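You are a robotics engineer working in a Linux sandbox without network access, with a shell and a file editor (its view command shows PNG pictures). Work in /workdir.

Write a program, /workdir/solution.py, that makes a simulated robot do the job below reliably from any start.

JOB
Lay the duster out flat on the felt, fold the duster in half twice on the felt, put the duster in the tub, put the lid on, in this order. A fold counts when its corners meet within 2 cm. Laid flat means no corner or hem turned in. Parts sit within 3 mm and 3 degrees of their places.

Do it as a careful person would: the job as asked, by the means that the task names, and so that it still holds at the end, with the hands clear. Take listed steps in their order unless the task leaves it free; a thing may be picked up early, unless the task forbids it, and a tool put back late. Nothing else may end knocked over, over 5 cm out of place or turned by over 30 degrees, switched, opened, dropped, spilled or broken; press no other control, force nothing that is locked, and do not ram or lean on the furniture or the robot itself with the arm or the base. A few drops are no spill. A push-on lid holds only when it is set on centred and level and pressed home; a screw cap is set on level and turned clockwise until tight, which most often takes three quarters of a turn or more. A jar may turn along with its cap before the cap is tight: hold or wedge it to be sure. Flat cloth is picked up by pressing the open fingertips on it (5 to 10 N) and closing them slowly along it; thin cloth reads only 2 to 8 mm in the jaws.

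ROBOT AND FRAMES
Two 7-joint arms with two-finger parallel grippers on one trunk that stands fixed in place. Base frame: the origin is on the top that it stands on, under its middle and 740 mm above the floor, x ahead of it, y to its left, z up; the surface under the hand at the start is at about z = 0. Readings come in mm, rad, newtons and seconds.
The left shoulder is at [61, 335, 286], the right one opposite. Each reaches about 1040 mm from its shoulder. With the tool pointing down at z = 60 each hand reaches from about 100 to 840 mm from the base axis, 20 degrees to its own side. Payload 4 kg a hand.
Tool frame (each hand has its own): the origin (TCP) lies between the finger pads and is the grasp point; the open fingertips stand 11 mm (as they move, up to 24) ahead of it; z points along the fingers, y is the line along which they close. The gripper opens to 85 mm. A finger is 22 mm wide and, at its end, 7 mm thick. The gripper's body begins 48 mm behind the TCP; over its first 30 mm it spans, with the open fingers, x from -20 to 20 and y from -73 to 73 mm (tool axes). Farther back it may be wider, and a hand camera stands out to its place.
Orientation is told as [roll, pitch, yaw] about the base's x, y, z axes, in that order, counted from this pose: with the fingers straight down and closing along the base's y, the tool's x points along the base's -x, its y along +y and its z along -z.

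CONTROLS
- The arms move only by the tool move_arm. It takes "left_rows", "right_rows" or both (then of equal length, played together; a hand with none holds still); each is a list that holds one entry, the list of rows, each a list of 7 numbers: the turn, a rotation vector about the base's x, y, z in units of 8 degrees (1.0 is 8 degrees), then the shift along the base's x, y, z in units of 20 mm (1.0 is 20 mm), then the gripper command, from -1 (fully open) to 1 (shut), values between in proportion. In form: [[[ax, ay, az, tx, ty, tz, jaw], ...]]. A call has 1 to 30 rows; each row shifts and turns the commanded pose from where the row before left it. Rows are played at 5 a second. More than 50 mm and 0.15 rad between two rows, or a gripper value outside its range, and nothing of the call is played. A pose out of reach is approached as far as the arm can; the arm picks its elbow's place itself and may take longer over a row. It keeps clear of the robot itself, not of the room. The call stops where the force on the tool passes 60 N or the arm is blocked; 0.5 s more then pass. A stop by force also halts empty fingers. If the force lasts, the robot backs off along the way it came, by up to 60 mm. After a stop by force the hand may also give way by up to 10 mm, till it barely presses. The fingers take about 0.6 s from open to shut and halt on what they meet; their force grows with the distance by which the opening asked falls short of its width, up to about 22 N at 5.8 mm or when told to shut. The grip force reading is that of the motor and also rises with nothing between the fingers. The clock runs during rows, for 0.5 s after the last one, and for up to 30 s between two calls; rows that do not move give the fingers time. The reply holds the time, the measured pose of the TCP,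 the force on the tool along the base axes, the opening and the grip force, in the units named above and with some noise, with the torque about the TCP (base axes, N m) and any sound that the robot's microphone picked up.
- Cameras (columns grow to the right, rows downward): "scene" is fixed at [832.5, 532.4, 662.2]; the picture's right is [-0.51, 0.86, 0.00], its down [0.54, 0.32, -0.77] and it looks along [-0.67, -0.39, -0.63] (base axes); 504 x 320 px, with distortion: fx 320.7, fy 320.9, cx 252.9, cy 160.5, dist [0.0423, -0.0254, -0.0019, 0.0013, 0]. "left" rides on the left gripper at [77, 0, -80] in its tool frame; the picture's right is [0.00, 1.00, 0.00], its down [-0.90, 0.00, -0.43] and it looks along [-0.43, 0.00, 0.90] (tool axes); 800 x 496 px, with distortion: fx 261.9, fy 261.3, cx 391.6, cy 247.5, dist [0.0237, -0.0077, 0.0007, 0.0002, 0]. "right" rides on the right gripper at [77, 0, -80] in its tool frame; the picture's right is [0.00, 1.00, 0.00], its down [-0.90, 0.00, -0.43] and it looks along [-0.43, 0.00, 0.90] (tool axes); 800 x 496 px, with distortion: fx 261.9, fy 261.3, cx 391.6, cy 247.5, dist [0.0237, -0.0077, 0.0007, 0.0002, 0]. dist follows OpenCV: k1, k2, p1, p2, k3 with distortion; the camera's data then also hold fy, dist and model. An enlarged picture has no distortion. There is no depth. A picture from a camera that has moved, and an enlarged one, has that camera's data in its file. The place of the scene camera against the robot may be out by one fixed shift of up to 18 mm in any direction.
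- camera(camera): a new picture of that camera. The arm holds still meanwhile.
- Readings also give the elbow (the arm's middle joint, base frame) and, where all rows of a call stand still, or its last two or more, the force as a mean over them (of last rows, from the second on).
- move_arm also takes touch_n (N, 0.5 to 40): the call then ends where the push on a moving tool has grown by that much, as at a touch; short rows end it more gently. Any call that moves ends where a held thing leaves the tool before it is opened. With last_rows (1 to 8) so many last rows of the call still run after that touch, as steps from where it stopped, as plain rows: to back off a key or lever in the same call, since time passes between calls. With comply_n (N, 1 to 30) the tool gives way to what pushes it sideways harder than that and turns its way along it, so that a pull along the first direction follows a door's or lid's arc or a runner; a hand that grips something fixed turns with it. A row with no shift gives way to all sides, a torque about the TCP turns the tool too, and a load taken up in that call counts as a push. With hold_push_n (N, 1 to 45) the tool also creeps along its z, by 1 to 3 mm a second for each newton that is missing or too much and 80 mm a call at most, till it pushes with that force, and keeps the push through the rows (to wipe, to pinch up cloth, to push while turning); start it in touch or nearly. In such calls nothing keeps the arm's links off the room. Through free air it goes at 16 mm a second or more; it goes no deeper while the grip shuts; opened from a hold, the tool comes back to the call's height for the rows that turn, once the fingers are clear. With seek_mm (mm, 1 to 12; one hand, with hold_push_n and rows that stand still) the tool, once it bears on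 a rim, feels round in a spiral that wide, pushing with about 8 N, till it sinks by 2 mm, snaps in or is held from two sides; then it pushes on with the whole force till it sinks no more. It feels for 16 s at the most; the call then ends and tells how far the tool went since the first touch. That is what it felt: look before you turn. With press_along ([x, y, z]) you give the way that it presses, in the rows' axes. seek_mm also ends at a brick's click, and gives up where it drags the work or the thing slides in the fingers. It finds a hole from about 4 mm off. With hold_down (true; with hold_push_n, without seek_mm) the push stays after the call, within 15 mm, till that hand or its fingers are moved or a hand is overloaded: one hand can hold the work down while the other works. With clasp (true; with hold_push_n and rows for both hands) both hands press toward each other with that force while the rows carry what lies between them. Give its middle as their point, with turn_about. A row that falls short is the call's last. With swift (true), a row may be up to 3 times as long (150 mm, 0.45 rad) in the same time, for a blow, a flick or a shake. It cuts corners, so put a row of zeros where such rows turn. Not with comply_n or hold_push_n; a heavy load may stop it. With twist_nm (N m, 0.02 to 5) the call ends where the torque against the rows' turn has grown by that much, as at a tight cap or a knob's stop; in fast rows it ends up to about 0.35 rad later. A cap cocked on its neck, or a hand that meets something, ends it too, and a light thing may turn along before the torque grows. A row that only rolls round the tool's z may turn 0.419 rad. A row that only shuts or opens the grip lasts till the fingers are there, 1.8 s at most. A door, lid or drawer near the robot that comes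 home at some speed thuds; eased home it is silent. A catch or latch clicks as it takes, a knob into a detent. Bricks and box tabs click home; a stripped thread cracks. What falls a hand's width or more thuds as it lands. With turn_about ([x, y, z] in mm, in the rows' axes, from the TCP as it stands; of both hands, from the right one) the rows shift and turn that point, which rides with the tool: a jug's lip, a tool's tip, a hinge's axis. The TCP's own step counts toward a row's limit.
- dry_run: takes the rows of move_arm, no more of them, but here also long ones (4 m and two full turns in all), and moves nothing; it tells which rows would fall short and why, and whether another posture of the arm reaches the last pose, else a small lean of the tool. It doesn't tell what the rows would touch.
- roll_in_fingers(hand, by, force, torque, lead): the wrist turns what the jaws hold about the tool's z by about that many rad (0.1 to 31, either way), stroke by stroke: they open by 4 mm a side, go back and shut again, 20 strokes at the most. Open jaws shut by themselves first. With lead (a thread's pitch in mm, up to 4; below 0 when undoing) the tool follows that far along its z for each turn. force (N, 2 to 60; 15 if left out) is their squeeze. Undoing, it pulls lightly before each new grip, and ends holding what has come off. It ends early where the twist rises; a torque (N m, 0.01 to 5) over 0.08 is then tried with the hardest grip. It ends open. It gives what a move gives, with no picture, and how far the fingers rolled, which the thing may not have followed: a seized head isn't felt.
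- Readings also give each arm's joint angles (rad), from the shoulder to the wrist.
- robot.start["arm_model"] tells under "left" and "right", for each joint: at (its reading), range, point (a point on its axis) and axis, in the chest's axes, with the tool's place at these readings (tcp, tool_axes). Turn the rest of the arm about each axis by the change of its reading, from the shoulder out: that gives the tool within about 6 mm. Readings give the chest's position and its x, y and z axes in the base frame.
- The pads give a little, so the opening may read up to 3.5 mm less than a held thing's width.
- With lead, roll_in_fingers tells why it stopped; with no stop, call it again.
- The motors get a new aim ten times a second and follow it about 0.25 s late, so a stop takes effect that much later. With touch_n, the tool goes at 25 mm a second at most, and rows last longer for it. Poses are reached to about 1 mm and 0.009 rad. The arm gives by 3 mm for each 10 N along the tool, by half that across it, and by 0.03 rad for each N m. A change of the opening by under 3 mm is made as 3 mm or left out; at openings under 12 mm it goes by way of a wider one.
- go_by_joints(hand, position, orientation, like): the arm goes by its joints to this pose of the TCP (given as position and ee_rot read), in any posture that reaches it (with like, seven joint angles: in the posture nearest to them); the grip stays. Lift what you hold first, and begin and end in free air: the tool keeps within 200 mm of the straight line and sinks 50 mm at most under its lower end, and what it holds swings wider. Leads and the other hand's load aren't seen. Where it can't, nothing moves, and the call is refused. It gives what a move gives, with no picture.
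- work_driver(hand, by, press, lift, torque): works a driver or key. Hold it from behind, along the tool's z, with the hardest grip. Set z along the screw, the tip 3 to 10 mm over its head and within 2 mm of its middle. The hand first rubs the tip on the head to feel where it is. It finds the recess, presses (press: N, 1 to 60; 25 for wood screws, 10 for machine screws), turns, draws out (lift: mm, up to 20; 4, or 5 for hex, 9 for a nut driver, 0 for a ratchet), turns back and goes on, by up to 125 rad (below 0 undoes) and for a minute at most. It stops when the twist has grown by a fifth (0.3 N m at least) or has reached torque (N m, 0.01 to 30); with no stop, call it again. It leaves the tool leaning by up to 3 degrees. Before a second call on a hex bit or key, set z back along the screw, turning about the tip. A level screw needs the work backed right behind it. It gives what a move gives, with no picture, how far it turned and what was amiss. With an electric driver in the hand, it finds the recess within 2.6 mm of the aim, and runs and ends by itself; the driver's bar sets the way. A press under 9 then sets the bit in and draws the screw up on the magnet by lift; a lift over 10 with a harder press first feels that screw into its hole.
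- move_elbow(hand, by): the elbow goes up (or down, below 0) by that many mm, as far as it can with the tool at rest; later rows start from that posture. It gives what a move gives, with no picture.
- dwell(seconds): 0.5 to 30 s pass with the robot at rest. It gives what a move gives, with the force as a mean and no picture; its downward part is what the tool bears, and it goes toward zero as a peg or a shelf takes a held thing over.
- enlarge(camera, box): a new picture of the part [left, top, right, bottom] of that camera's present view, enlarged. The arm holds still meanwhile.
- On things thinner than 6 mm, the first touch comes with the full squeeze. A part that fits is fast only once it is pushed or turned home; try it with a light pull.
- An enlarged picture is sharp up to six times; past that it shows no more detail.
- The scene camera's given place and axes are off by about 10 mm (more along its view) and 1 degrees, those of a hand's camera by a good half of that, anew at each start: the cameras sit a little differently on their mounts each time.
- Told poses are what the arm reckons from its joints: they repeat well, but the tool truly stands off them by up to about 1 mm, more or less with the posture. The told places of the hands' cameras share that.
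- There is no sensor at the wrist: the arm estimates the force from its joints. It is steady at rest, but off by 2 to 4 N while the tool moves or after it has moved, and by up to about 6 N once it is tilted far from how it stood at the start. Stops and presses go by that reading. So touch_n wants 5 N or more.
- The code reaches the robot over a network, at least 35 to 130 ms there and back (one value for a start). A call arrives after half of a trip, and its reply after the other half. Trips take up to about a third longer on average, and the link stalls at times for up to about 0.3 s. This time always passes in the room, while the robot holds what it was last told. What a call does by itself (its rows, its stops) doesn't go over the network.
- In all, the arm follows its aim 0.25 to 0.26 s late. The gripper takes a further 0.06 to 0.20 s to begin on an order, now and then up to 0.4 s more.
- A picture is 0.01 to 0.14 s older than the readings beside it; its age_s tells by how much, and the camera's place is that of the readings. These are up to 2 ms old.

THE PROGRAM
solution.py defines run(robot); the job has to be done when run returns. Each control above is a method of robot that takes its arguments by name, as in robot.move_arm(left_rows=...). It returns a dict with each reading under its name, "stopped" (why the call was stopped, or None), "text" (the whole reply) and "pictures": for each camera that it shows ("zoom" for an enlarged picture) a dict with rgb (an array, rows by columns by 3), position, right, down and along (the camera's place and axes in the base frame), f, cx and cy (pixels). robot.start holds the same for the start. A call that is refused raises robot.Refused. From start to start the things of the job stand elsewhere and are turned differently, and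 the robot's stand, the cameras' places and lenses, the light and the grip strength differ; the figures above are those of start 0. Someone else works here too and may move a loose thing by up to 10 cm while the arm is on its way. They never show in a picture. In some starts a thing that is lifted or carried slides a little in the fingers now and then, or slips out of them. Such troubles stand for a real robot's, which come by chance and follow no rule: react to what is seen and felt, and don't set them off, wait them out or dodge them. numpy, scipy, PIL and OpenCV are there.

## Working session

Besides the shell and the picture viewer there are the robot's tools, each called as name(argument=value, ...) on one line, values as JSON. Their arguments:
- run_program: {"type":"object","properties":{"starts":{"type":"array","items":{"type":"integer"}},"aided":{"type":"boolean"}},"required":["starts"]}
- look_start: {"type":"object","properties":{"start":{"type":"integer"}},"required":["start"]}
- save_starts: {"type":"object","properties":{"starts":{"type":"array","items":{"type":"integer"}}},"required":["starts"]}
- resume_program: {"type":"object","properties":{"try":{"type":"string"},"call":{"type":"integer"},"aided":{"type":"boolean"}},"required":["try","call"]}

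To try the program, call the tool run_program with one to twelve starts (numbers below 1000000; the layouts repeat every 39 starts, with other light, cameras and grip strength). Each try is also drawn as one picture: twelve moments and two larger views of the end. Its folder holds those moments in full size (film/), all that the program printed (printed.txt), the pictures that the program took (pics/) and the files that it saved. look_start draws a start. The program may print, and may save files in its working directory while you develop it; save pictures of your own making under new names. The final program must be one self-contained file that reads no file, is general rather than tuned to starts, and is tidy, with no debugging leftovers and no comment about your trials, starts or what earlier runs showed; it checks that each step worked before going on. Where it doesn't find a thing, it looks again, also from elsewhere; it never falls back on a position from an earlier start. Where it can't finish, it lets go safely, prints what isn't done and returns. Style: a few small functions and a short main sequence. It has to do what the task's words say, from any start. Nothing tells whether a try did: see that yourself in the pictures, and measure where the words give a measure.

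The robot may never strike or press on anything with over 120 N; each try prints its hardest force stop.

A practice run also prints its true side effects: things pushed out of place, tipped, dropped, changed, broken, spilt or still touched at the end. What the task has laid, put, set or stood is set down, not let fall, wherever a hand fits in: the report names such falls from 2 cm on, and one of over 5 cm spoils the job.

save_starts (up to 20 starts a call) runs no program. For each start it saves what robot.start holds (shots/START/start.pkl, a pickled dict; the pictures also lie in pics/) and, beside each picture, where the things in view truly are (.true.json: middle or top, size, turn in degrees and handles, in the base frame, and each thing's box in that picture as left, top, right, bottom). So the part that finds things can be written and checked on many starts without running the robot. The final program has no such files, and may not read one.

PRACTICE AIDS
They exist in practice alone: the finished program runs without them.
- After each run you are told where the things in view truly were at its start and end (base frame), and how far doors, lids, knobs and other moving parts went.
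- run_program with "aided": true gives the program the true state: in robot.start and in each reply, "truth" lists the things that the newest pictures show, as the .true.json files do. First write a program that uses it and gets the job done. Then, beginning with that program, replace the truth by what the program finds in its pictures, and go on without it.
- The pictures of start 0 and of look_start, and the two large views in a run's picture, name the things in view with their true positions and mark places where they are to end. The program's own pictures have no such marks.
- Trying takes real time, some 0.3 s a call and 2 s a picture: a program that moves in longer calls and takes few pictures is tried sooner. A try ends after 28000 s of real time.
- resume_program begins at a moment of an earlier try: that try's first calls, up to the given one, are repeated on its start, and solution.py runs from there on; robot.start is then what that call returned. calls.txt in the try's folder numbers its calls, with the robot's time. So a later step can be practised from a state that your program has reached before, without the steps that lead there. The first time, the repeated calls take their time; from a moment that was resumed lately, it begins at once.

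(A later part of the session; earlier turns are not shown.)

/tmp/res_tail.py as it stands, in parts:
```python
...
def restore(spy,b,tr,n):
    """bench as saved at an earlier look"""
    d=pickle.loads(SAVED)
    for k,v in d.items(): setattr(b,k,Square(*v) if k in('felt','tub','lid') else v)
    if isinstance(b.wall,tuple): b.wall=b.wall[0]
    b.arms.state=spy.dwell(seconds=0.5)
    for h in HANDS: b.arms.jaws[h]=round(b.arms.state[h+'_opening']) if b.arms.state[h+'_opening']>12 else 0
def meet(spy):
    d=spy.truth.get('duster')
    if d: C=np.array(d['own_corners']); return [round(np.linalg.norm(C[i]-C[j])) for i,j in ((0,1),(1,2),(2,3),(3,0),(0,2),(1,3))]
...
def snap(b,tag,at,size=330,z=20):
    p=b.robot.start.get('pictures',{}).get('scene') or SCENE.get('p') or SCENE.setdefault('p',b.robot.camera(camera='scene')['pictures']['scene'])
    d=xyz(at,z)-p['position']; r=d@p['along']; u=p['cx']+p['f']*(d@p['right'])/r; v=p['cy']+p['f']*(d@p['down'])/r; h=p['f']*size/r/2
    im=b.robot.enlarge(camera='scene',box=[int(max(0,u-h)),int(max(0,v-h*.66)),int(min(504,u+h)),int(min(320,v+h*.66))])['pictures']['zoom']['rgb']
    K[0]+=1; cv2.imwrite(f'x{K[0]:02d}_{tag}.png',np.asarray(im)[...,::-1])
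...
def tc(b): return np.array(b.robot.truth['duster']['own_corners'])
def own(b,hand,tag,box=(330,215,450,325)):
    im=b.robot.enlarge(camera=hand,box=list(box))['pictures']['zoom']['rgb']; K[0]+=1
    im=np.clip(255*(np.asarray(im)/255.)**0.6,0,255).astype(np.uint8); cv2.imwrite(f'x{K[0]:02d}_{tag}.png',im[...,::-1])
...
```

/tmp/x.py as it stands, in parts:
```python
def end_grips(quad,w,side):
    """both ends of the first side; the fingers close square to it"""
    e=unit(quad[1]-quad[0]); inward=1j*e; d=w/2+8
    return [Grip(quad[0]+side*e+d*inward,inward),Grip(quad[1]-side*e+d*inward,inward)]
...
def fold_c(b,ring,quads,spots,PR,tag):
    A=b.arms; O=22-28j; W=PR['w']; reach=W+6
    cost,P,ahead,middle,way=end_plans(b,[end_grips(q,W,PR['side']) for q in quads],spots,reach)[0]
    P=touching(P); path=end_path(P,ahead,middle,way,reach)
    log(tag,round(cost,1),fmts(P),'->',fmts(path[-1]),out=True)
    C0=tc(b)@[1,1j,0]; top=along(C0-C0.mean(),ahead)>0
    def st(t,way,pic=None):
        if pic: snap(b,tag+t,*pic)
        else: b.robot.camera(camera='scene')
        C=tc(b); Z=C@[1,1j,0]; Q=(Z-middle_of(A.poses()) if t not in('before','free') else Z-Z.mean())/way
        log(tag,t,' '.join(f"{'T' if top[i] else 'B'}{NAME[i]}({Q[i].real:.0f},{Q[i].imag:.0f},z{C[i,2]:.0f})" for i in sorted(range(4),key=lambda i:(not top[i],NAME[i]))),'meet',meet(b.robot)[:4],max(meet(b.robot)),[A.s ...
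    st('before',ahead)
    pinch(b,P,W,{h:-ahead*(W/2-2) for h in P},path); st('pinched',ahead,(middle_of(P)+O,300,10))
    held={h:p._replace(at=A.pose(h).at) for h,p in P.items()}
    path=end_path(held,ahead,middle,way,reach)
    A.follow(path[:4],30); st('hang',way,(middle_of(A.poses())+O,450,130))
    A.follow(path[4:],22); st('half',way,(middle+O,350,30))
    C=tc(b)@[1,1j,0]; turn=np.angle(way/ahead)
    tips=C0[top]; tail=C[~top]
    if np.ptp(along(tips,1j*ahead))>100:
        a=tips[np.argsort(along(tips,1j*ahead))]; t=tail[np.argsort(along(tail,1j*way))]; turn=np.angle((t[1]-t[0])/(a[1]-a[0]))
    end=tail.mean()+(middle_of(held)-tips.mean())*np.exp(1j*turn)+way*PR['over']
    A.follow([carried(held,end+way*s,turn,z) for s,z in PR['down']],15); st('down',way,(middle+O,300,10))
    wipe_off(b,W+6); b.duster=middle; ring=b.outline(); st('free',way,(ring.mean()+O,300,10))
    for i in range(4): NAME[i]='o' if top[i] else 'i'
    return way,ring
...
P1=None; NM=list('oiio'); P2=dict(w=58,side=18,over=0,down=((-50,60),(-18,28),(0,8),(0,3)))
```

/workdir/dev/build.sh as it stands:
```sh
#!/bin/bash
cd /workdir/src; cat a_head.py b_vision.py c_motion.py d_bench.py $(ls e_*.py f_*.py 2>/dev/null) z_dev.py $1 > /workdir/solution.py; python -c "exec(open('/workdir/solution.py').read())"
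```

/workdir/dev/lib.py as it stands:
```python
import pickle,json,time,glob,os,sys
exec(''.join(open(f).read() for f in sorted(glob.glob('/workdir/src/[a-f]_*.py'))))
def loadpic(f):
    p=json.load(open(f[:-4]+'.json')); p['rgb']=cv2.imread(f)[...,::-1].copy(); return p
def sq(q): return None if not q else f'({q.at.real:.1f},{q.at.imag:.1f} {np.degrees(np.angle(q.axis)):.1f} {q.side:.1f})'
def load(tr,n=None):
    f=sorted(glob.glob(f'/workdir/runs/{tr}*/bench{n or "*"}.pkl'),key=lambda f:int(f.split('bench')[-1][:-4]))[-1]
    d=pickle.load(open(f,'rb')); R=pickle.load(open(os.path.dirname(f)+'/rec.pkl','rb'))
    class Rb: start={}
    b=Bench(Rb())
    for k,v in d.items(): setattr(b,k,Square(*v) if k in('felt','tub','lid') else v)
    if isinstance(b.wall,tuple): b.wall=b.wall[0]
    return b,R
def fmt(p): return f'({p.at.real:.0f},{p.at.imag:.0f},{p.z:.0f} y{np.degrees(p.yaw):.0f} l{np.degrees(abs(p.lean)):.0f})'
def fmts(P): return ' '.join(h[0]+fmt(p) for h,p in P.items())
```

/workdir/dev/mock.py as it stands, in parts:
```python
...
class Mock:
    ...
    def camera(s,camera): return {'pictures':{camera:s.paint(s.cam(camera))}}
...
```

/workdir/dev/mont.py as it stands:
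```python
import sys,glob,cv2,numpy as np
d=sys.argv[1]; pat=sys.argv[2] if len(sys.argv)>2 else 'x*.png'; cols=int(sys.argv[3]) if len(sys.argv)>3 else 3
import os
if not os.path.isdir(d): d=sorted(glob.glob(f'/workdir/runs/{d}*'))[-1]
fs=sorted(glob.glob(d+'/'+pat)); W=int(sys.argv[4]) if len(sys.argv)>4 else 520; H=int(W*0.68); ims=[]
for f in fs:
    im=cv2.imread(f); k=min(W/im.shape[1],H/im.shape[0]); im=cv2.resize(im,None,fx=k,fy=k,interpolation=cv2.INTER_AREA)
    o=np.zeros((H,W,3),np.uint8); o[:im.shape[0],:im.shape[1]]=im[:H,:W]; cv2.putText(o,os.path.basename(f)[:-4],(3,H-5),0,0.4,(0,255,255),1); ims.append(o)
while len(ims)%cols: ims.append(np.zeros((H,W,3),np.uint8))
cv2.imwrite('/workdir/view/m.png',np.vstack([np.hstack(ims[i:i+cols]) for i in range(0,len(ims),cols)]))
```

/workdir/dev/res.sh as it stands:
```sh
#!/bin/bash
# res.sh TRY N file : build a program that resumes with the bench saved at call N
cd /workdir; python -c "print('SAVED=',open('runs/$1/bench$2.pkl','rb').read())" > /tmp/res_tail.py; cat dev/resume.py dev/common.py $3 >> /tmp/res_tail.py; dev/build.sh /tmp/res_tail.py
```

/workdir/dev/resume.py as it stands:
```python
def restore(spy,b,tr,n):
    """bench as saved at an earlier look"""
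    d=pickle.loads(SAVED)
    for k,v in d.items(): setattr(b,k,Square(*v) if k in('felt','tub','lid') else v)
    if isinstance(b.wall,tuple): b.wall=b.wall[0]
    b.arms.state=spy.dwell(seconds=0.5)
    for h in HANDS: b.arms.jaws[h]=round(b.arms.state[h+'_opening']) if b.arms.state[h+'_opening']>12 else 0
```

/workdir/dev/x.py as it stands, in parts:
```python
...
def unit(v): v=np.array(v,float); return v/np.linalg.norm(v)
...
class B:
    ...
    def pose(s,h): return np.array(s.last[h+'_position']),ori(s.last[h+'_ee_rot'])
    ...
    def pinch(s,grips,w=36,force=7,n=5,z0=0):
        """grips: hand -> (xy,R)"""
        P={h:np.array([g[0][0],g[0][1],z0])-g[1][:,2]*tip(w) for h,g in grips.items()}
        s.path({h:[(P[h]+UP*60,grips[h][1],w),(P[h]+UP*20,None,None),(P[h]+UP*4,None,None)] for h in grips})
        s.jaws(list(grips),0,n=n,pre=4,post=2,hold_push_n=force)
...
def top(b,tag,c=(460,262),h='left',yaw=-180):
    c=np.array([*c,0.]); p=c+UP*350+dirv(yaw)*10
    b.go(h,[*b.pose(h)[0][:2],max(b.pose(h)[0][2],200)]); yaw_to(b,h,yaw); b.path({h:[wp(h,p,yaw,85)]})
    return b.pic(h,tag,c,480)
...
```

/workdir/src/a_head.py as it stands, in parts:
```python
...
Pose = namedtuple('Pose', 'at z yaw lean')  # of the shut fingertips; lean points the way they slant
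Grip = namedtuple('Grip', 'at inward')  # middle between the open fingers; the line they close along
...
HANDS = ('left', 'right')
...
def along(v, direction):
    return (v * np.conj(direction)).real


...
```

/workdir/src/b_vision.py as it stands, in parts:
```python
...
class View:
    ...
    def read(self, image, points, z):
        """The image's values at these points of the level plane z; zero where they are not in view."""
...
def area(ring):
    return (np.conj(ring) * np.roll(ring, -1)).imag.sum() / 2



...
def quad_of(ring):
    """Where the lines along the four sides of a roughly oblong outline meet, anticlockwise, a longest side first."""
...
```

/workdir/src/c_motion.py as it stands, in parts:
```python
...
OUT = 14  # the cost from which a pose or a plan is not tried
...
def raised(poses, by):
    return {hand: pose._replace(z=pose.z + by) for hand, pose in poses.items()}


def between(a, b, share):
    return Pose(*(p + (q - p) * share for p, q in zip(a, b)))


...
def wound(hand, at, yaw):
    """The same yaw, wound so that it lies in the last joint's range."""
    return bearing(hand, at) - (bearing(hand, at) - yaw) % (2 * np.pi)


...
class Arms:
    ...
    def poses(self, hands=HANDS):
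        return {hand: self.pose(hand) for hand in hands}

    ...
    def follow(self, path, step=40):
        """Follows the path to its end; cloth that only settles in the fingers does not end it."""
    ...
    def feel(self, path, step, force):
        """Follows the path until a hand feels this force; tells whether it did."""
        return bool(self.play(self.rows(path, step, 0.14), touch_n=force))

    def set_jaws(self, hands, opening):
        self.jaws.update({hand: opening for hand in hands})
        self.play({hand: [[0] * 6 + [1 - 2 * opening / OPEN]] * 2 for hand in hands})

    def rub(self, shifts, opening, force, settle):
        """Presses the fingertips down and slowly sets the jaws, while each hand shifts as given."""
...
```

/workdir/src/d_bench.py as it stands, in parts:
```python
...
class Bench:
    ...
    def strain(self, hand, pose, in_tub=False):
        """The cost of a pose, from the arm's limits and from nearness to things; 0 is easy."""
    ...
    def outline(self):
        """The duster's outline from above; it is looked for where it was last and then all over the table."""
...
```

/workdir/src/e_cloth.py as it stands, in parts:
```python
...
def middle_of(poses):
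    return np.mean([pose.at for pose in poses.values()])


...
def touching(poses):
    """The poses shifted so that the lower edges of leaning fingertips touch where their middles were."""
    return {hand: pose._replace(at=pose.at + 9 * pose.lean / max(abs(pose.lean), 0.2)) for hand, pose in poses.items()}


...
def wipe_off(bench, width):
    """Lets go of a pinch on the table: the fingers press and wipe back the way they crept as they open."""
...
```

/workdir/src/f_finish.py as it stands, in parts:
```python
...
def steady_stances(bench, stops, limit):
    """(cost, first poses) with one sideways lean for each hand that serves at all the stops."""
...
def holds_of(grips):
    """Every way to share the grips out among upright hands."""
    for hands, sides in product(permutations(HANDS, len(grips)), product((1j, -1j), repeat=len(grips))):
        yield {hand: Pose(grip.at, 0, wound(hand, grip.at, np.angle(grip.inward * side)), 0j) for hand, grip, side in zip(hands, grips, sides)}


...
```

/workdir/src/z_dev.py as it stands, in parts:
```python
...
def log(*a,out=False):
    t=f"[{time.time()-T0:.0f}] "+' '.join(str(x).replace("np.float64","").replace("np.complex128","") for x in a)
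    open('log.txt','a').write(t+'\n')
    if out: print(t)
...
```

View /workdir/view/m.png

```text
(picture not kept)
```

```bash
cd /workdir; cat runs/02[3-9]*/log.txt runs/03*/log.txt | grep -a pinched | grep -a -o "('[lr]', [0-9.]*" | cut -d' ' -f2 | python -c "
import sys,numpy as np
v=np.array([float(x) for x in sys.stdin]); print(len(v)); print(list(zip(np.arange(0,16),np.histogram(v,np.arange(0,17))[0].tolist())))"; for r in 030 031 032 033 034 035 037 038 039 041; do echo == $r; tail -n 9 runs/${r}_start2/printed.txt | cut -c1-170 | grep -v ' end t'; done | head -90
```

```text
162
[(np.int64(0), 5), (np.int64(1), 28), (np.int64(2), 83), (np.int64(3), 19), (np.int64(4), 13), (np.int64(5), 1), (np.int64(6), 2), (np.int64(7), 3), (np.int64(8), 4), (np.int64(9), 2), (np.int64(10), 2), (np.int64(11), 0), (np.int64(12), 0), (np.int64(13), 0), (np.int64(14), 0), (np.int64(15), 0)]
== 030
[38] 4.8 9.2
[81] [8, 21, 27, 26, 14, 32] (0.9999789721702163+0.006484999413874919j)
== 031
[3] before along [143, 146, -148, -141] across [-2, -9, 4, 7] z [1, 1, 2, 1] max 294
[39] 3.3 3.3
[41] pinched along [127, 132, -132, -127] across [-3, -8, 5, 5] z [2, 1, 2, 3] max 264
[52] hang along [-12, -18, 16, 14] across [-3, 13, -6, -4] z [61, 49, 52, 58] max 39
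[52] 2.0 2.9
[73] laid along [-7, -13, 2, 17] across [3, 10, -6, -8] z [2, 1, 2, 3] max 35
[81] free along [-6, -13, 1, 18] across [3, 11, -6, -8] z [2, 1, 1, 3] max 36
== 032
[4] quad [375.+137.j 579.+354.j 467.+450.j 262.+237.j] true [377.+144.j 370.+146.j 572.+359.j 570.+352.j]
[4] before along [143, 146, -148, -141] across [4, -3, -2, 1] z [1, 1, 2, 1] max 294
[40] 2.9 2.0
[58] hang along [-8, -11, 11, 7] across [-14, 14, 5, -6] z [58, 43, 38, 51] max 33
[58] 2.9 2.0
[74] taut along [6, -11, -8, 14] across [-11, 14, 7, -9] z [1, 6, 1, 1] max 34
[85] free along [1, -15, -9, 22] across [-12, 16, 7, -10] z [1, 5, 1, 2] max 45
== 033
[38] 4.0 4.4
[52] hang along [-6, -13, 13, 6] across [-25, -5, 24, 7] z [76, 67, 49, 72] max 59
[52] 2.9 2.9
[67] taut along [-1, -5, -7, 13] across [-31, -17, 35, 13] z [1, 1, 1, 1] max 67
[79] free along [-12, -16, 4, 24] across [-31, -16, 34, 13] z [1, 1, 1, 1] max 67
== 034
[29] shut along [122, 126, -132, -116] across [4, -1, -3, 1] z [1, 1, 2, 1] max 258
[29] [(8.4, 9.9), (4.8, 3.9)]
[33] up25 along [121, 126, -132, -115] across [5, -1, -5, 0] z [1, 1, 2, 1] max 258
[33] [(4.0, 0.6), (4.4, 3.0)]
[38] up85 along [74, 81, -86, -69] across [2, -3, -2, 3] z [2, 1, 3, 1] max 166
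[38] [(4.0, 1.2), (4.4, 3.2)]
[42] up175 along [13, 15, -17, -11] across [5, -9, -1, 6] z [47, 37, 37, 54] max 35
[42] [(4.0, 0.6), (4.4, 3.1)]
== 035
[247] [420. +76.j 213.+274.j 420.+487.j 618.+281.j]
[247] 0.0 r(233,274,0 y-89 l0) l(420,467,0 y-180 l0) r(413,95,0 y-89 l0) l(605,282,0 y-180 l0)
[263] pinch [[418, 77, 1], [238, 277, 0], [420, 459, 0], [618, 282, 1]] [1.1, 2.0]
[269] mid [[444, 58, 1], [325, 191, 109], [351, 419, 1], [603, 294, 1]] [0.9, 2.0]
[276] end [[455, 47, 1], [410, 108, 5], [352, 355, 1], [599, 295, 1]] [0.9, 2.0]
[280] open [[455, 47, 1], [399, 105, 11], [352, 355, 1], [599, 295, 1]] [36.1, 36.1]
[283] up [[455, 47, 1], [397, 98, 3], [352, 355, 1], [599, 295, 1]] [36.1, 36.1]
== 037
[85] A before T(-147,-142,z3) T(-144,147,z1) B(145,-148,z1) B(146,143,z1) meet [293, 289, 289, 291] 413 [46.4, 46.0]
[94] A pinched T(-130,-143,z2) T(-127,150,z1) B(128,-150,z1) B(130,144,z1) meet [258, 293, 257, 294] 394 [2.0, 2.0]
[102] A hang T(-2,-145,z57) T(-6,146,z55) B(-2,-144,z54) B(11,143,z61) meet [3, 291, 18, 287] 291 [2.0, 2.0]
[113] A taut T(-7,-146,z3) T(-4,147,z2) B(-2,-147,z1) B(12,146,z1) meet [5, 293, 16, 293] 294 [2.0, 2.0]
[121] A free T(-7,-146,z3) T(-4,147,z1) B(-2,-147,z1) B(12,146,z1) meet [5, 293, 16, 293] 294 [85.1, 29.9]
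[121] EXC Hitch('the duster lies out of reach') [('test', 1079), ('fold_x', 1048), ('best_move', 988), ('best_move', 721)]
== 038
[3] [293, 289, 289, 291, 413, 409]
[21] 3  pulled [291, 289, 291, 302, 416, 414] [-3.5, -4.9, 7.9]
[63]  free [292, 289, 291, 291, 414, 408] 0.98
[84] 2  pulled [293, 287, 297, 290, 420, 405] [7.6, -8.2, 15.8]
[87] EXC Hitch('the left hand did not get there: None') [('test', 1060), ('follow', 411)]
== 039
[72] EXC Hitch('the duster lies out of reach') [('test', 1084), ('fold_x', 1048), ('best_move', 988), ('best_move', 721)]
== 041
[75] w48F14_14 [-129, -119, 111, 121] 14.1 2.9
[100] shut [-127, -113, 108, 117] 6.4 8.2
[109] up45 [-102, -84, 101, 112] 4.0 2.9
[129] undone [-135, -124, 131, 141] 54.3 0.1
[149] w64F7_14 [-108, -94, 101, 113] 14.3 1.2
[158] shut [-104, -88, 91, 104] 3.3 15.2
[164] up45 [-86, -68, 73, 88] 3.3 15.5
[191] undone [-125, -122, 110, 120] 70.4 0.0
```

```bash
cd /workdir; python - <<'E'
s=open('dev/e12.py').read()
s=s.replace("""    pinch(b,P,W,{h:-ahead*(W/2-2) for h in P},path); st('pinched',ahead,(middle_of(P)+O,300,10))
""","""    pinch(b,P,W,{h:-ahead*(W/2-2) for h in P},path); st('pinched',ahead)
    for k in range(3):
        bad=[h for h in P if A.state[h+'_opening']>5.5]
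        if not bad: break
        A.rub({h:0 for h in bad},17,5,2); A.rub({h:-ahead*10 for h in bad},0,5,1); st('worked',ahead)
""")
open('dev/e12.py','w').write(s)
E
(cat dev/e12.py; echo "P1=None; NM=list('oiio'); P2=dict(w=58,side=18,over=0,down=((-50,60),(-18,28),(0,8),(0,3)))") > /tmp/x.py; dev/res.sh 042_start2 21 /tmp/x.py; rm -f view/m.png
```

```text
(no output)
```

resume_program(try="042_start2", call=161, aided=true)

```text
start 2: the program ran to its end; ended at 355 s after 33 calls; force stops 0; side effects: none; picture: runs/044_start2/film.png
truly, at the start (base frame, mm): duster middle [199.0, 77.0, 17.0], its own corners [[311.0, 62.0, 5.0], [261.0, -10.0, 6.0], [125.0, 131.0, 1.0], [252.0, 153.0, 4.0]], 29% lying open; felt top [474.0, 276.0, 0.0], turned 45.0 degrees; duster tub top [768.0, 477.0, 4.0], turned 46.0 degrees; tub middle [768.0, 477.0, 25.0], turned 46.0 degrees; tub lid middle [545.0, 630.0, 17.0], turned -54.0 degrees
truly, at the end (base frame, mm): duster middle [438.0, 213.0, 6.0], its own corners [[397.0, 139.0, 3.0], [487.0, 198.0, 6.0], [367.0, 130.0, 1.0], [381.0, 126.0, 5.0]], 26% lying open; felt top [474.0, 276.0, 0.0], turned 45.0 degrees; duster tub top [768.0, 477.0, 4.0], turned 46.0 degrees; tub middle [768.0, 477.0, 25.0], turned 46.0 degrees; tub lid middle [545.0, 630.0, 17.0], turned -54.0 degrees
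[5] B 0.9 l(387,270,0 y-77 l0) r(410,168,0 y-257 l7) -> l(533,272,88 y-75 l0) r(560,171,88 y-255 l7)
[6] B before Ti(141,7,z1) To(151,-1,z2) Bi(-150,-6,z3) Bo(-141,-1,z1) meet [13, 291, 11, 292] 301 [85.1, 29.7]
[27] B pinched Ti(18,74,z1) To(9,66,z1) Bi(-238,64,z3) Bo(-229,68,z1) meet [11, 256, 10, 238] 256 [5.5, 10.8]
[40] B worked Ti(14,73,z1) To(3,67,z1) Bi(-233,64,z3) Bo(-224,68,z1) meet [13, 246, 10, 226] 246 [5.5, 10.3]
[54] B worked Ti(9,73,z1) To(-2,66,z1) Bi(-228,64,z3) Bo(-219,68,z1) meet [13, 237, 10, 217] 237 [5.5, 10.3]
[66] B worked Ti(4,71,z1) To(-8,66,z1) Bi(-223,64,z3) Bo(-213,69,z1) meet [14, 227, 11, 205] 227 [5.5, 9.2]
[78] B hang Ti(16,47,z210) To(-12,65,z251) Bi(-27,37,z14) Bo(-24,43,z18) meet [53, 201, 8, 234] 239 [2.9, 8.8]
[87] B half Ti(24,33,z23) To(-11,64,z77) Bi(180,46,z1) Bo(168,50,z5) meet [72, 158, 14, 193] 206 [2.9, 8.8]
[98] B down Ti(-56,32,z7) To(-4,63,z2) Bi(77,72,z1) Bo(64,76,z5) meet [61, 139, 14, 69] 139 [2.9, 8.8]
[119] B free Ti(-89,-27,z6) To(13,6,z3) Bi(44,7,z1) Bo(32,14,z5) meet [108, 138, 15, 21] 138 [85.1, 64.0]
[119] end t 354.5 calls 33 [(0.5), (0.25)]
```

```bash
cd /workdir; python dev/mont.py 044 'x*.png' 2 500
```

```text
(no output)
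```

View /workdir/view/m.png

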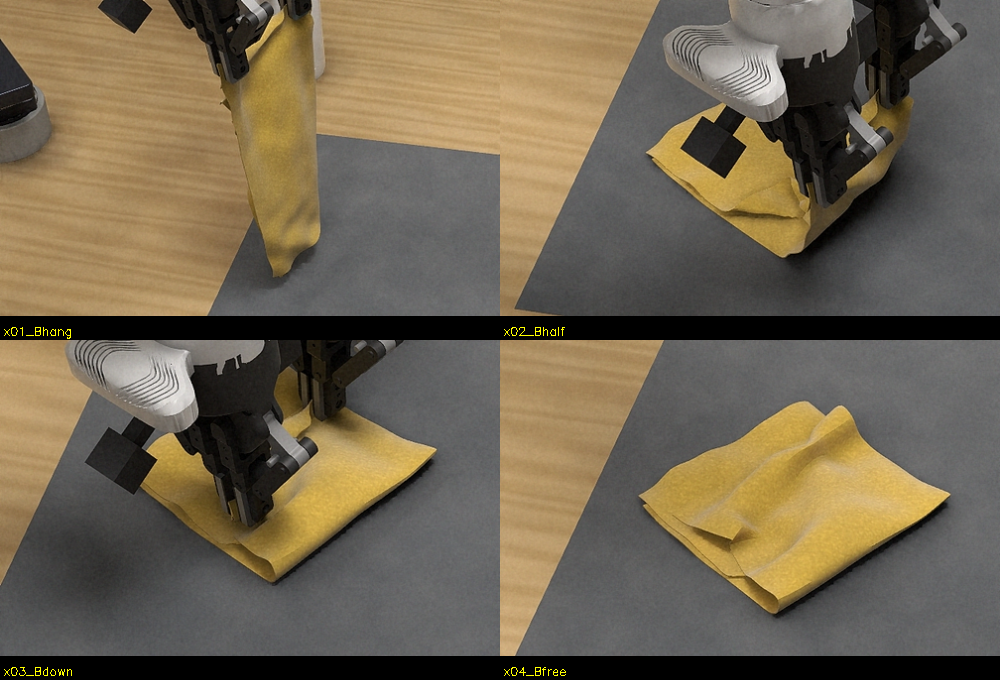

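```bash
cd /workdir; cat > dev/e13.py <<'E'
def test(spy,b):
    restore(spy,b,0,0); ring=b.outline(); A=b.arms; h='left'
    for k,(end,ang,W,out,side,creep) in enumerate(VAR):
        # end: which corner stack; ang: closing line against the long axis; out: outer pad from the tip; side: inset from the hem
        C=tc(b)@[1,1j,0]; mine,other=((0,1),(2,3)) if end==0 else ((2,3),(0,1))
        c=C[list(mine)].mean(); L=unit(C[list(other)].mean()-c); S=1j*L*np.sign(along(ring.mean()-c,1j*L))
        inw=L*np.cos(ang)+S*np.sin(ang); lat=S*np.cos(ang)-L*np.sin(ang)
        p=Pose(c+inw*(out+W/2)+lat*side,0,wound(h,c,np.angle(lat)),0j)
        if b.strain(h,p)>6: p=p._replace(yaw=wound(h,c,np.angle(-lat)))
        def st(t,pic=1):
            if pic: own(b,h,f'{k}{t}')
            else: spy.camera(camera='scene')
            Z=tc(b); o=(Z@[1,1j,0]-C)
            log(k,t,'top/low',[(round(along(o[i],inw)),round(Z[i,2])) for i in sorted(mine,key=lambda i:NM[i]!='o')],'far',[round(abs(o[i])) for i in other],A.state[h+'_opening'],out=True)
        try: pinch(b,{h:p},W,{h:inw*creep*(W/2-2)},[])
        except Hitch as e: log(k,e,out=True); continue
        st('shut'); q=A.pose(h)
        A.follow([{h:q._replace(z=70,at=q.at+inw*25)}],15); st('up')
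        A.follow([{h:q._replace(z=8)}],15); A.feel([{h:q._replace(z=0)}],5,8); wipe_off(b,W+6); st('undone',0)
E
(cat dev/e13.py; echo "NM=list('oiio'); VAR=[(0,0,58,10,18,1),(1,0.785,50,16,0,1),(0,0.785,50,16,0,1),(1,0,50,-4,18,1)]") > /tmp/x.py; dev/res.sh 042_start2 21 /tmp/x.py; rm -f view/m.png
```

```text
(no output)
```

resume_program(try="042_start2", call=161, aided=true)

```text
start 2: the program ran to its end; ended at 398 s after 57 calls; force stops 0; side effects: none; picture: runs/045_start2/film.png
truly, at the start (base frame, mm): duster middle [199.0, 77.0, 17.0], its own corners [[311.0, 62.0, 5.0], [261.0, -10.0, 6.0], [125.0, 131.0, 1.0], [252.0, 153.0, 4.0]], 29% lying open; felt top [474.0, 276.0, 0.0], turned 45.0 degrees; duster tub top [768.0, 477.0, 4.0], turned 46.0 degrees; tub middle [768.0, 477.0, 25.0], turned 46.0 degrees; tub lid middle [545.0, 630.0, 17.0], turned -54.0 degrees
truly, at the end (base frame, mm): duster middle [505.0, 223.0, 6.0], its own corners [[451.0, 139.0, 1.0], [438.0, 211.0, 1.0], [632.0, 191.0, 9.0], [633.0, 187.0, 10.0]], 43% lying open; felt top [474.0, 276.0, 0.0], turned 45.0 degrees; duster tub top [768.0, 477.0, 4.0], turned 46.0 degrees; tub middle [768.0, 477.0, 25.0], turned 46.0 degrees; tub lid middle [545.0, 630.0, 17.0], turned -54.0 degrees
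[20] 0 shut top/low [(49, 1), (38, 1)] far [4, 5] 11.2
[25] 0 up top/low [(92, 37), (21, 1)] far [3, 5] 10.8
[44] 0 undone top/low [(63, 2), (-19, 17)] far [19, 21] 64.9
[59] 1 shut top/low [(46, 1), (42, 0)] far [2, 2] 3.3
[64] 1 up top/low [(73, 64), (74, 54)] far [2, 2] 2.9
[82] 1 undone top/low [(-7, 2), (-3, 1)] far [2, 2] 56.1
[100] 2 shut top/low [(35, 1), (41, 24)] far [2, 7] 7.7
[105] 2 up top/low [(61, 62), (105, 1)] far [2, 9] 4.8
[122] 2 undone top/low [(-7, 1), (102, 1)] far [4, 7] 56.1
[141] 3 shut top/low [(39, 16), (45, 12)] far [6, 2] 3.3
[147] 3 up top/low [(65, 81), (72, 76)] far [6, 2] 2.9
[165] 3 undone top/low [(14, 10), (22, 9)] far [8, 4] 56.1
[165] end t 397.9 calls 57 [(0.5)]
```

```bash
cd /workdir; python dev/mont.py 045 'x*.png' 4 400
```

```text
(no output)
```

View /workdir/view/m.png

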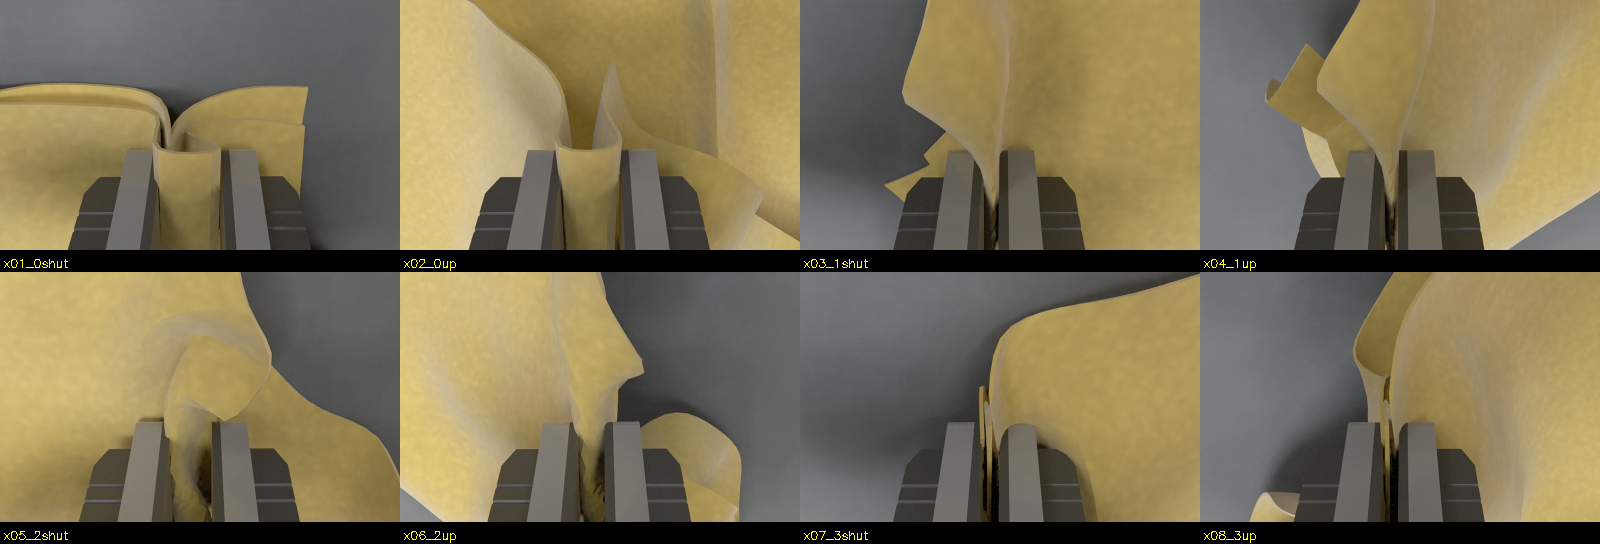

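```bash
cd /workdir; python - <<'E'
s=open('dev/e12.py').read()
a=s.index("    pinch(b,P,W,"); z=s.index("    held={h:p._replace")
s=s[:a]+"""    P0=P
    for shift in (0,6,-4):
        P={h:p._replace(at=p.at-ahead*shift) for h,p in P0.items()}
        pinch(b,P,W,{h:-ahead*(W/2-2) for h in P},path); st('pinched',ahead)
        h=min(P,key=lambda h:abs(C0-P[h].at).min())
        if tag=='A' or A.state[h+'_opening']<6: break
        wipe_off(b,W+6); st('undone',ahead)
    reach+=shift
"""+s[z:]
s=s.replace("def end_grips(quad,w,side):","def end_grips(quad,d,side):").replace("; d=w/2+8","").replace("reach=W+6","reach=PR['d']+W/2-2").replace("end_grips(q,W,PR['side'])","end_grips(q,PR['d'],PR['side'])")
open('dev/e12.py','w').write(s)
E
(cat dev/e12.py; echo "P1=None; NM=list('oiio'); P2=dict(w=48,d=38,side=18,over=0,down=((-50,60),(-18,28),(0,8),(0,3)))") > /tmp/x.py; dev/res.sh 042_start2 21 /tmp/x.py; rm -f view/m.png
```

```text
(no output)
```

resume_program(try="042_start2", call=161, aided=true)

```text
start 2: the program ran to its end; ended at 357 s after 33 calls; force stops 0; side effects: none; picture: runs/046_start2/film.png
truly, at the start (base frame, mm): duster middle [199.0, 77.0, 17.0], its own corners [[311.0, 62.0, 5.0], [261.0, -10.0, 6.0], [125.0, 131.0, 1.0], [252.0, 153.0, 4.0]], 29% lying open; felt top [474.0, 276.0, 0.0], turned 45.0 degrees; duster tub top [768.0, 477.0, 4.0], turned 46.0 degrees; tub middle [768.0, 477.0, 25.0], turned 46.0 degrees; tub lid middle [545.0, 630.0, 17.0], turned -54.0 degrees
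truly, at the end (base frame, mm): duster middle [432.0, 204.0, 5.0], its own corners [[372.0, 133.0, 3.0], [395.0, 133.0, 3.0], [368.0, 121.0, 1.0], [398.0, 112.0, 7.0]], 26% lying open; felt top [474.0, 276.0, 0.0], turned 45.0 degrees; duster tub top [768.0, 477.0, 4.0], turned 46.0 degrees; tub middle [768.0, 477.0, 25.0], turned 46.0 degrees; tub lid middle [545.0, 630.0, 17.0], turned -54.0 degrees
[5] B 0.9 l(388,270,0 y-77 l0) r(411,168,0 y-257 l7) -> l(533,272,92 y-75 l0) r(560,171,92 y-255 l7)
[6] B before Ti(141,7,z1) To(151,-1,z2) Bi(-150,-6,z3) Bo(-141,-1,z1) meet [13, 291, 11, 292] 301 [85.1, 29.7]
[25] B pinched Ti(14,74,z0) To(19,66,z1) Bi(-241,62,z3) Bo(-232,68,z1) meet [10, 255, 11, 251] 260 [4.0, 10.8]
[36] B undone Ti(24,76,z1) To(36,70,z1) Bi(-271,62,z3) Bo(-260,68,z1) meet [14, 295, 12, 296] 306 [53.9, 53.9]
[51] B pinched Ti(31,70,z1) To(30,70,z4) Bi(-229,62,z3) Bo(-219,67,z1) meet [3, 261, 12, 249] 261 [7.7, 4.0]
[62] B hang Ti(29,66,z242) To(28,71,z247) Bi(-5,42,z17) Bo(1,59,z35) meet [7, 229, 25, 214] 234 [3.3, 2.4]
[74] B half Ti(29,64,z70) To(27,70,z74) Bi(192,46,z1) Bo(168,64,z6) meet [8, 178, 30, 157] 183 [3.3, 2.4]
[87] B down Ti(31,64,z3) To(29,68,z3) Bi(67,68,z1) Bo(41,85,z6) meet [5, 36, 31, 20] 37 [3.3, 2.4]
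[102] B free Ti(-14,-5,z3) To(9,-11,z3) Bi(16,-0,z1) Bo(-11,16,z7) meet [23, 30, 32, 34] 34 [85.1, 53.9]
[102] end t 356.3 calls 33 [(0.5), (0.25)]
```

```bash
cd /workdir; python dev/mont.py 046 'x*.png' 4 400
```

```text
(no output)
```

View /workdir/view/m.png

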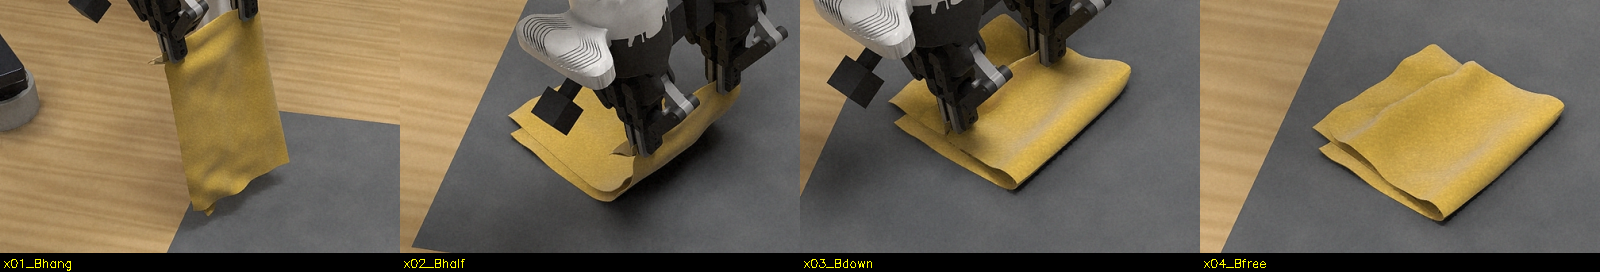

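```bash
cd /workdir; cat > dev/e14.py <<'E'
def turn_plans(b,quads,PR):
    W=PR['w']; plans=[]
    for q in quads:
        e=unit(q[1]-q[0]); inward=1j*e; d=PR['out']+W/2
        grips=[Grip(q[0]+PR['side']*e+d*inward,inward),Grip(q[1]-PR['side']*e+d*inward,inward)]
        f=unit(q[2]-q[3]); reach=PR['out']+W-2-PR['over']
        ends=[q[3]+PR['side']*f-reach*1j*f,q[2]-PR['side']*f-reach*1j*f]
        for held in holds_of(grips):
            last={h:p._replace(at=at,yaw=p.yaw+np.angle(f/e)) for (h,p),at in zip(held.items(),ends)}
            cost,P=steady_stances(b,[held,last],OUT)
            if P: plans.append((cost,touching(P),touching({h:p._replace(lean=P[h].lean) for h,p in last.items()}),inward))
    return sorted(plans,key=cost_of)
def fold_t(b,ring,quads,PR,tag):
    A=b.arms; O=22-28j; W=PR['w']
    cost,P,E,way=turn_plans(b,quads,PR)[0]
    log(tag,round(cost,1),fmts(P),'->',fmts(E),out=True)
    C0=tc(b)@[1,1j,0]; top=along(C0-C0.mean(),way)<0; B0=C0[~top].mean(); mid=B0-way*74
    def st(t,pic=None):
        if pic: snap(b,tag+t,*pic)
        else: b.robot.camera(camera='scene')
        C=tc(b); Z=C@[1,1j,0]; Q=(Z-B0)/way
        log(tag,t,' '.join(f"{'T' if top[i] else 'B'}{NAME[i]}({Q[i].real:.0f},{Q[i].imag:.0f},z{C[i,2]:.0f})" for i in sorted(range(4),key=lambda i:(not top[i],NAME[i]))),'meet',meet(b.robot)[:4],max(meet(b.robot)),[A.state[h+'_opening'] for h in HANDS],out=True)
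    st('before')
    pinch(b,P,W,{h:way*(W/2-2) for h in P},[E]); st('pinched')
    H=A.poses()
    path=[{h:between(H[h],E[h],sh)._replace(z=z) for h in P} for sh,z in PR['arc']]
    A.follow(path[:len(path)//2+1],18); st('over',(middle_of(A.poses())+O,350,40))
    A.follow(path[len(path)//2+1:],18); st('down',(mid+O,300,10))
    A.set_jaws(HANDS,PR['open']); A.follow([raised(A.poses(),45)],15); st('free',(mid+O,300,10))
    for k,(back,wide,F) in enumerate(PR['wipes']):
        A.set_jaws(HANDS,12); Q={h:p._replace(at=p.at-way*back) for h,p in E.items()}
        A.follow([raised(Q,45),raised(Q,20)],20); A.feel([raised(Q,0)],5,6)
        A.rub({h:way*(wide-12)/2 for h in P},wide,F,3); A.follow([raised(A.poses(),45)],15); st(f'wiped{k}',(mid+O,300,10))
    b.duster=mid; ring=b.outline()
    for i in range(4): NAME[i]='o' if top[i] else 'i'
    return way,ring
NAME=['']*4
def test(spy,b):
    restore(spy,b,0,0); ring=b.outline()
    quad=quad_of(ring)
    if P1:
        way,ring=fold_t(b,ring,[np.roll(quad,k) for k in range(4)],P1,'A'); quad=quad_of(ring)
    else: NAME[:]=NM
    if P2: way,ring=fold_t(b,ring,[np.roll(quad,k) for k in (1,3)],P2,'B')
ARC=((0.02,25),(0.2,70),(0.5,92),(0.8,70),(0.96,28),(1,9))
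E
cat > /tmp/t.py <<'E'
exec(open('/workdir/dev/lib.py').read()); exec(open('/workdir/dev/e14.py').read())
b,R=load('042_start2'); PR=dict(w=46,out=-4,side=16,over=0)
for r,ks in ((1,(1,3)),(0,range(4))):
  quad=quad_of(R[r]['ring'])
  for c,P,E,w in turn_plans(b,[np.roll(quad,k) for k in ks],PR)[:3]: print(round(c,1),fmts(P),'->',fmts(E))
E
python /tmp/t.py
(cat dev/e14.py; echo "P1=None; NM=list('oiio'); P2=dict(w=46,out=-4,side=16,over=0,arc=ARC,open=22,wipes=((20,85,5),))") > /tmp/x.py; dev/res.sh 042_start2 21 /tmp/x.py; rm -f view/m.png
```

```text
0.0 l(417,456,0 y-134 l0) r(236,266,0 y-134 l0) -> l(586,294,0 y-133 l0) r(407,104,0 y-133 l0)
0.0 r(422,90,0 y-133 l0) l(601,280,0 y-133 l0) -> r(252,251,0 y-134 l0) l(432,441,0 y-134 l0)
3.7 r(422,90,0 y-133 l0) l(605,284,0 y-313 l7) -> r(252,251,0 y-134 l0) l(436,445,0 y-314 l7)
```

```bash
cd /workdir; for d in runs/02[3-6]_start{0,5,9,10,11}; do [ -f $d/log.txt ] && grep -a '#' $d/log.txt | awk -v d=$d '$6>0.95{print d,$0}' | cut -c1-140; done; head -3 runs/025_start11/calls.txt | cut -c1-100; cat > /tmp/t.py <<'E'
exec(open('/workdir/dev/lib.py').read()); exec(open('/workdir/dev/e14.py').read())
for tr in ('025_start11','025_start0','025_start10','025_start9'):
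  b,R=load(tr); PR=dict(w=46,out=-4,side=16,over=0)
  for r in R:
    if area(r['ring'])>0.95*297**2:
      quad=quad_of(r['ring']); print(tr,r['n'],np.round(quad))
      for c,P,E,w in turn_plans(b,[np.roll(quad,k) for k in range(4)],PR)[:2]: print('  ',round(c,1),fmts(P),'->',fmts(E))
E
python /tmp/t.py
```

```text
runs/024_start9 [736] #8 n133 t259 area 0.954 open 0.95 [(90, 2), (96, 0), (107, -2), (97, 2)]
1 0.1 s camera
2 0.2 s camera
3 0.3 s camera
```

```bash
cd /workdir; for d in runs/02[3-6]_start{0,5,9,10,11}; do [ -f $d/log.txt ] && grep -a '#' $d/log.txt | awk -v d=$d '$6>0.92{print d,$0}' | cut -c1-140; done; cat > /tmp/t.py <<'E'
exec(open('/workdir/dev/lib.py').read()); exec(open('/workdir/dev/e14.py').read())
for tr in ('024_start9',):
  b,R=load(tr); PR=dict(w=46,out=-4,side=16,over=0)
  for r in R:
    if area(r['ring'])>0.95*297**2:
      quad=quad_of(r['ring']); print(tr,r['n'],np.round(quad),r['truth']['own_corners'],b.felt)
      for c,P,E,w in turn_plans(b,[np.roll(quad,k) for k in range(4)],PR)[:4]: print('  ',round(c,1),fmts(P),'->',fmts(E))
E
python /tmp/t.py; sed -n 131,134p runs/024_start9/calls.txt; ls runs/024_start9
```

```text
runs/024_start0 [826] #9 n146 t300 area 0.934 open 0.94 [(85, 2), (94, 2), (108, -1), (104, 0)]
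runs/024_start0 [909] #10 n165 t337 area 0.950 open 0.95 [(102, 1), (86, 3), (106, 2), (89, 3)]
runs/025_start0 [328] #4 n76 t151 area 0.930 open 0.94 [(91, 4), (104, 4), (152, 0), (128, 1), (93, 1)]
runs/024_start9 [636] #7 n114 t226 area 0.938 open 0.94 [(99, -1), (109, -3), (104, 0), (97, -1)]
runs/024_start9 [736] #8 n133 t259 area 0.954 open 0.95 [(90, 2), (96, 0), (107, -2), (97, 2)]
runs/024_start9 [833] #9 n152 t296 area 0.943 open 0.96 [(95, 2), (86, 1), (103, -2), (94, 2)]
runs/025_start11 [347] #4 n77 t141 area 0.935 open 0.96 [(86, 3), (103, 3), (108, -2), (143, 0), (99, -1)]
024_start9 133 [134. +66.j 349.-138.j 550. +75.j 327.+268.j] [[544.0, 68.0, 4.0], [335.0, 265.0, 2.0], [139.0, 56.0, 1.0], [348.0, -138.0, 1.0]] Square(at=(261.4316789719843+64.02154117896265j), axis=np.complex128(0.7028796784742657+0.7113087638908386j), side=420)
   0.0 r(346,-113,0 y-133 l0) l(525,76,0 y-133 l0) -> r(174,50,0 y-134 l0) l(345,229,0 y-134 l0)
   0.0 r(346,-113,0 y-133 l0) l(525,76,0 y-313 l0) -> r(174,50,0 y-134 l0) l(345,229,0 y-314 l0)
   0.6 l(155,72,0 y-223 l7) r(351,-113,0 y-223 l0) -> l(309,231,0 y-221 l7) r(512,55,0 y-221 l0)
   0.6 l(155,72,0 y-223 l7) r(351,-113,0 y-43 l0) -> l(309,231,0 y-221 l7) r(512,55,0 y-41 l0)
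131 256.2 s dry_run
132 259.4 s move_arm
133 259.5 s enlarge
134 259.9 s dry_run
bench114.pkl
bench133.pkl
bench152.pkl
bench173.pkl
bench22.pkl
bench31.pkl
bench47.pkl
bench60.pkl
bench78.pkl
bench95.pkl
calls.txt
film
film.png
log.txt
pics
printed.txt
rec.pkl
solution.py
```

```bash
cd /workdir; sed -i 's/O=22-28j; W=PR/O=PR.get("O",0); W=PR/' dev/e14.py; (cat dev/e14.py; echo "P1=dict(w=46,out=-4,side=16,over=0,arc=ARC,open=22,wipes=((20,85,5),)); P2=P1") > /tmp/x.py; dev/res.sh 024_start9 133 /tmp/x.py; rm -f view/m.png
```

```text
(no output)
```

resume_program(try="024_start9", call=133, aided=true)

```text
start 9: the program ran to its end; ended at 328 s after 40 calls; force stops 1, the hardest at 72 N; side effects: none; picture: runs/047_start9/film.png
truly, at the start (base frame, mm): duster middle [-87.0, -156.0, 17.0], its own corners [[17.0, -188.0, 2.0], [-40.0, -250.0, 10.0], [-147.0, -93.0, 1.0], [-55.0, -49.0, 1.0]], 29% lying open; felt top [262.0, 64.0, 0.0], turned 45.0 degrees; duster tub top [584.0, 226.0, 4.0], turned 48.0 degrees; tub middle [584.0, 226.0, 25.0], turned 48.0 degrees; tub lid middle [325.0, 392.0, 17.0], turned 85.0 degrees
truly, at the end (base frame, mm): duster middle [260.0, 142.0, 2.0], its own corners [[303.0, 289.0, 15.0], [302.0, 297.0, 5.0], [115.0, 74.0, 1.0], [119.0, 81.0, 21.0]], 50% lying open; felt top [262.0, 64.0, 0.0], turned 45.0 degrees; duster tub top [584.0, 226.0, 4.0], turned 48.0 degrees; tub middle [584.0, 226.0, 25.0], turned 48.0 degrees; tub lid middle [325.0, 392.0, 17.0], turned 85.0 degrees
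[358] A 0.0 r(346,-113,0 y-133 l0) l(525,76,0 y-133 l0) -> r(174,50,0 y-134 l0) l(345,229,0 y-134 l0)
[359] A before T(-287,-143,z4) T(-285,141,z1) B(0,-143,z2) B(-0,143,z1) meet [287, 287, 285, 284] 405 [84.8, 44.0]
[374] A pinched T(-252,-144,z7) T(-252,136,z0) B(0,-143,z2) B(-1,144,z1) meet [252, 287, 251, 280] 382 [7.2, 10.8]
[382] A over T(-73,-134,z71) T(-76,136,z64) B(-1,-143,z2) B(2,145,z1) meet [100, 289, 101, 270] 298 [2.0, 10.8]
[387] A down T(-33,-132,z14) T(-35,135,z6) B(4,-143,z4) B(5,145,z1) meet [39, 288, 41, 267] 288 [2.0, 10.8]
[393] A free T(-14,-135,z19) T(-23,123,z27) B(2,-145,z5) B(5,145,z1) meet [23, 290, 44, 259] 290 [22.0, 22.0]
[410] A wiped0 T(40,-139,z15) T(31,139,z21) B(46,-144,z5) B(29,147,z1) meet [13, 291, 22, 278] 291 [85.2, 85.2]
[415] B 74.1 r(134,82,0 y-222 l0) l(221,4,0 y-222 l0) -> r(287,255,0 y-218 l0) l(377,184,0 y-218 l0)
[415] B before Ti(-288,-6,z1) To(-280,-4,z21) Bi(3,3,z5) Bo(-3,-3,z15) meet [13, 291, 22, 278] 291 [85.2, 85.2]
[434] EXC Hitch('the left hand did not get there: stopped in row 3 (right hand): the force on the tool passed its limit at 72 N (the readings are from after the stop) (hand on the other arm); the commanded pose is now the measured one') [('test', 1134), ('fold_t', 1114), ('pinch', 1043), ('pinch', 733), ('go', 542), ('travel', 517), ('follow', 411)]
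[434] end t 327.8 calls 40 [(0.95), (0.49)]
```

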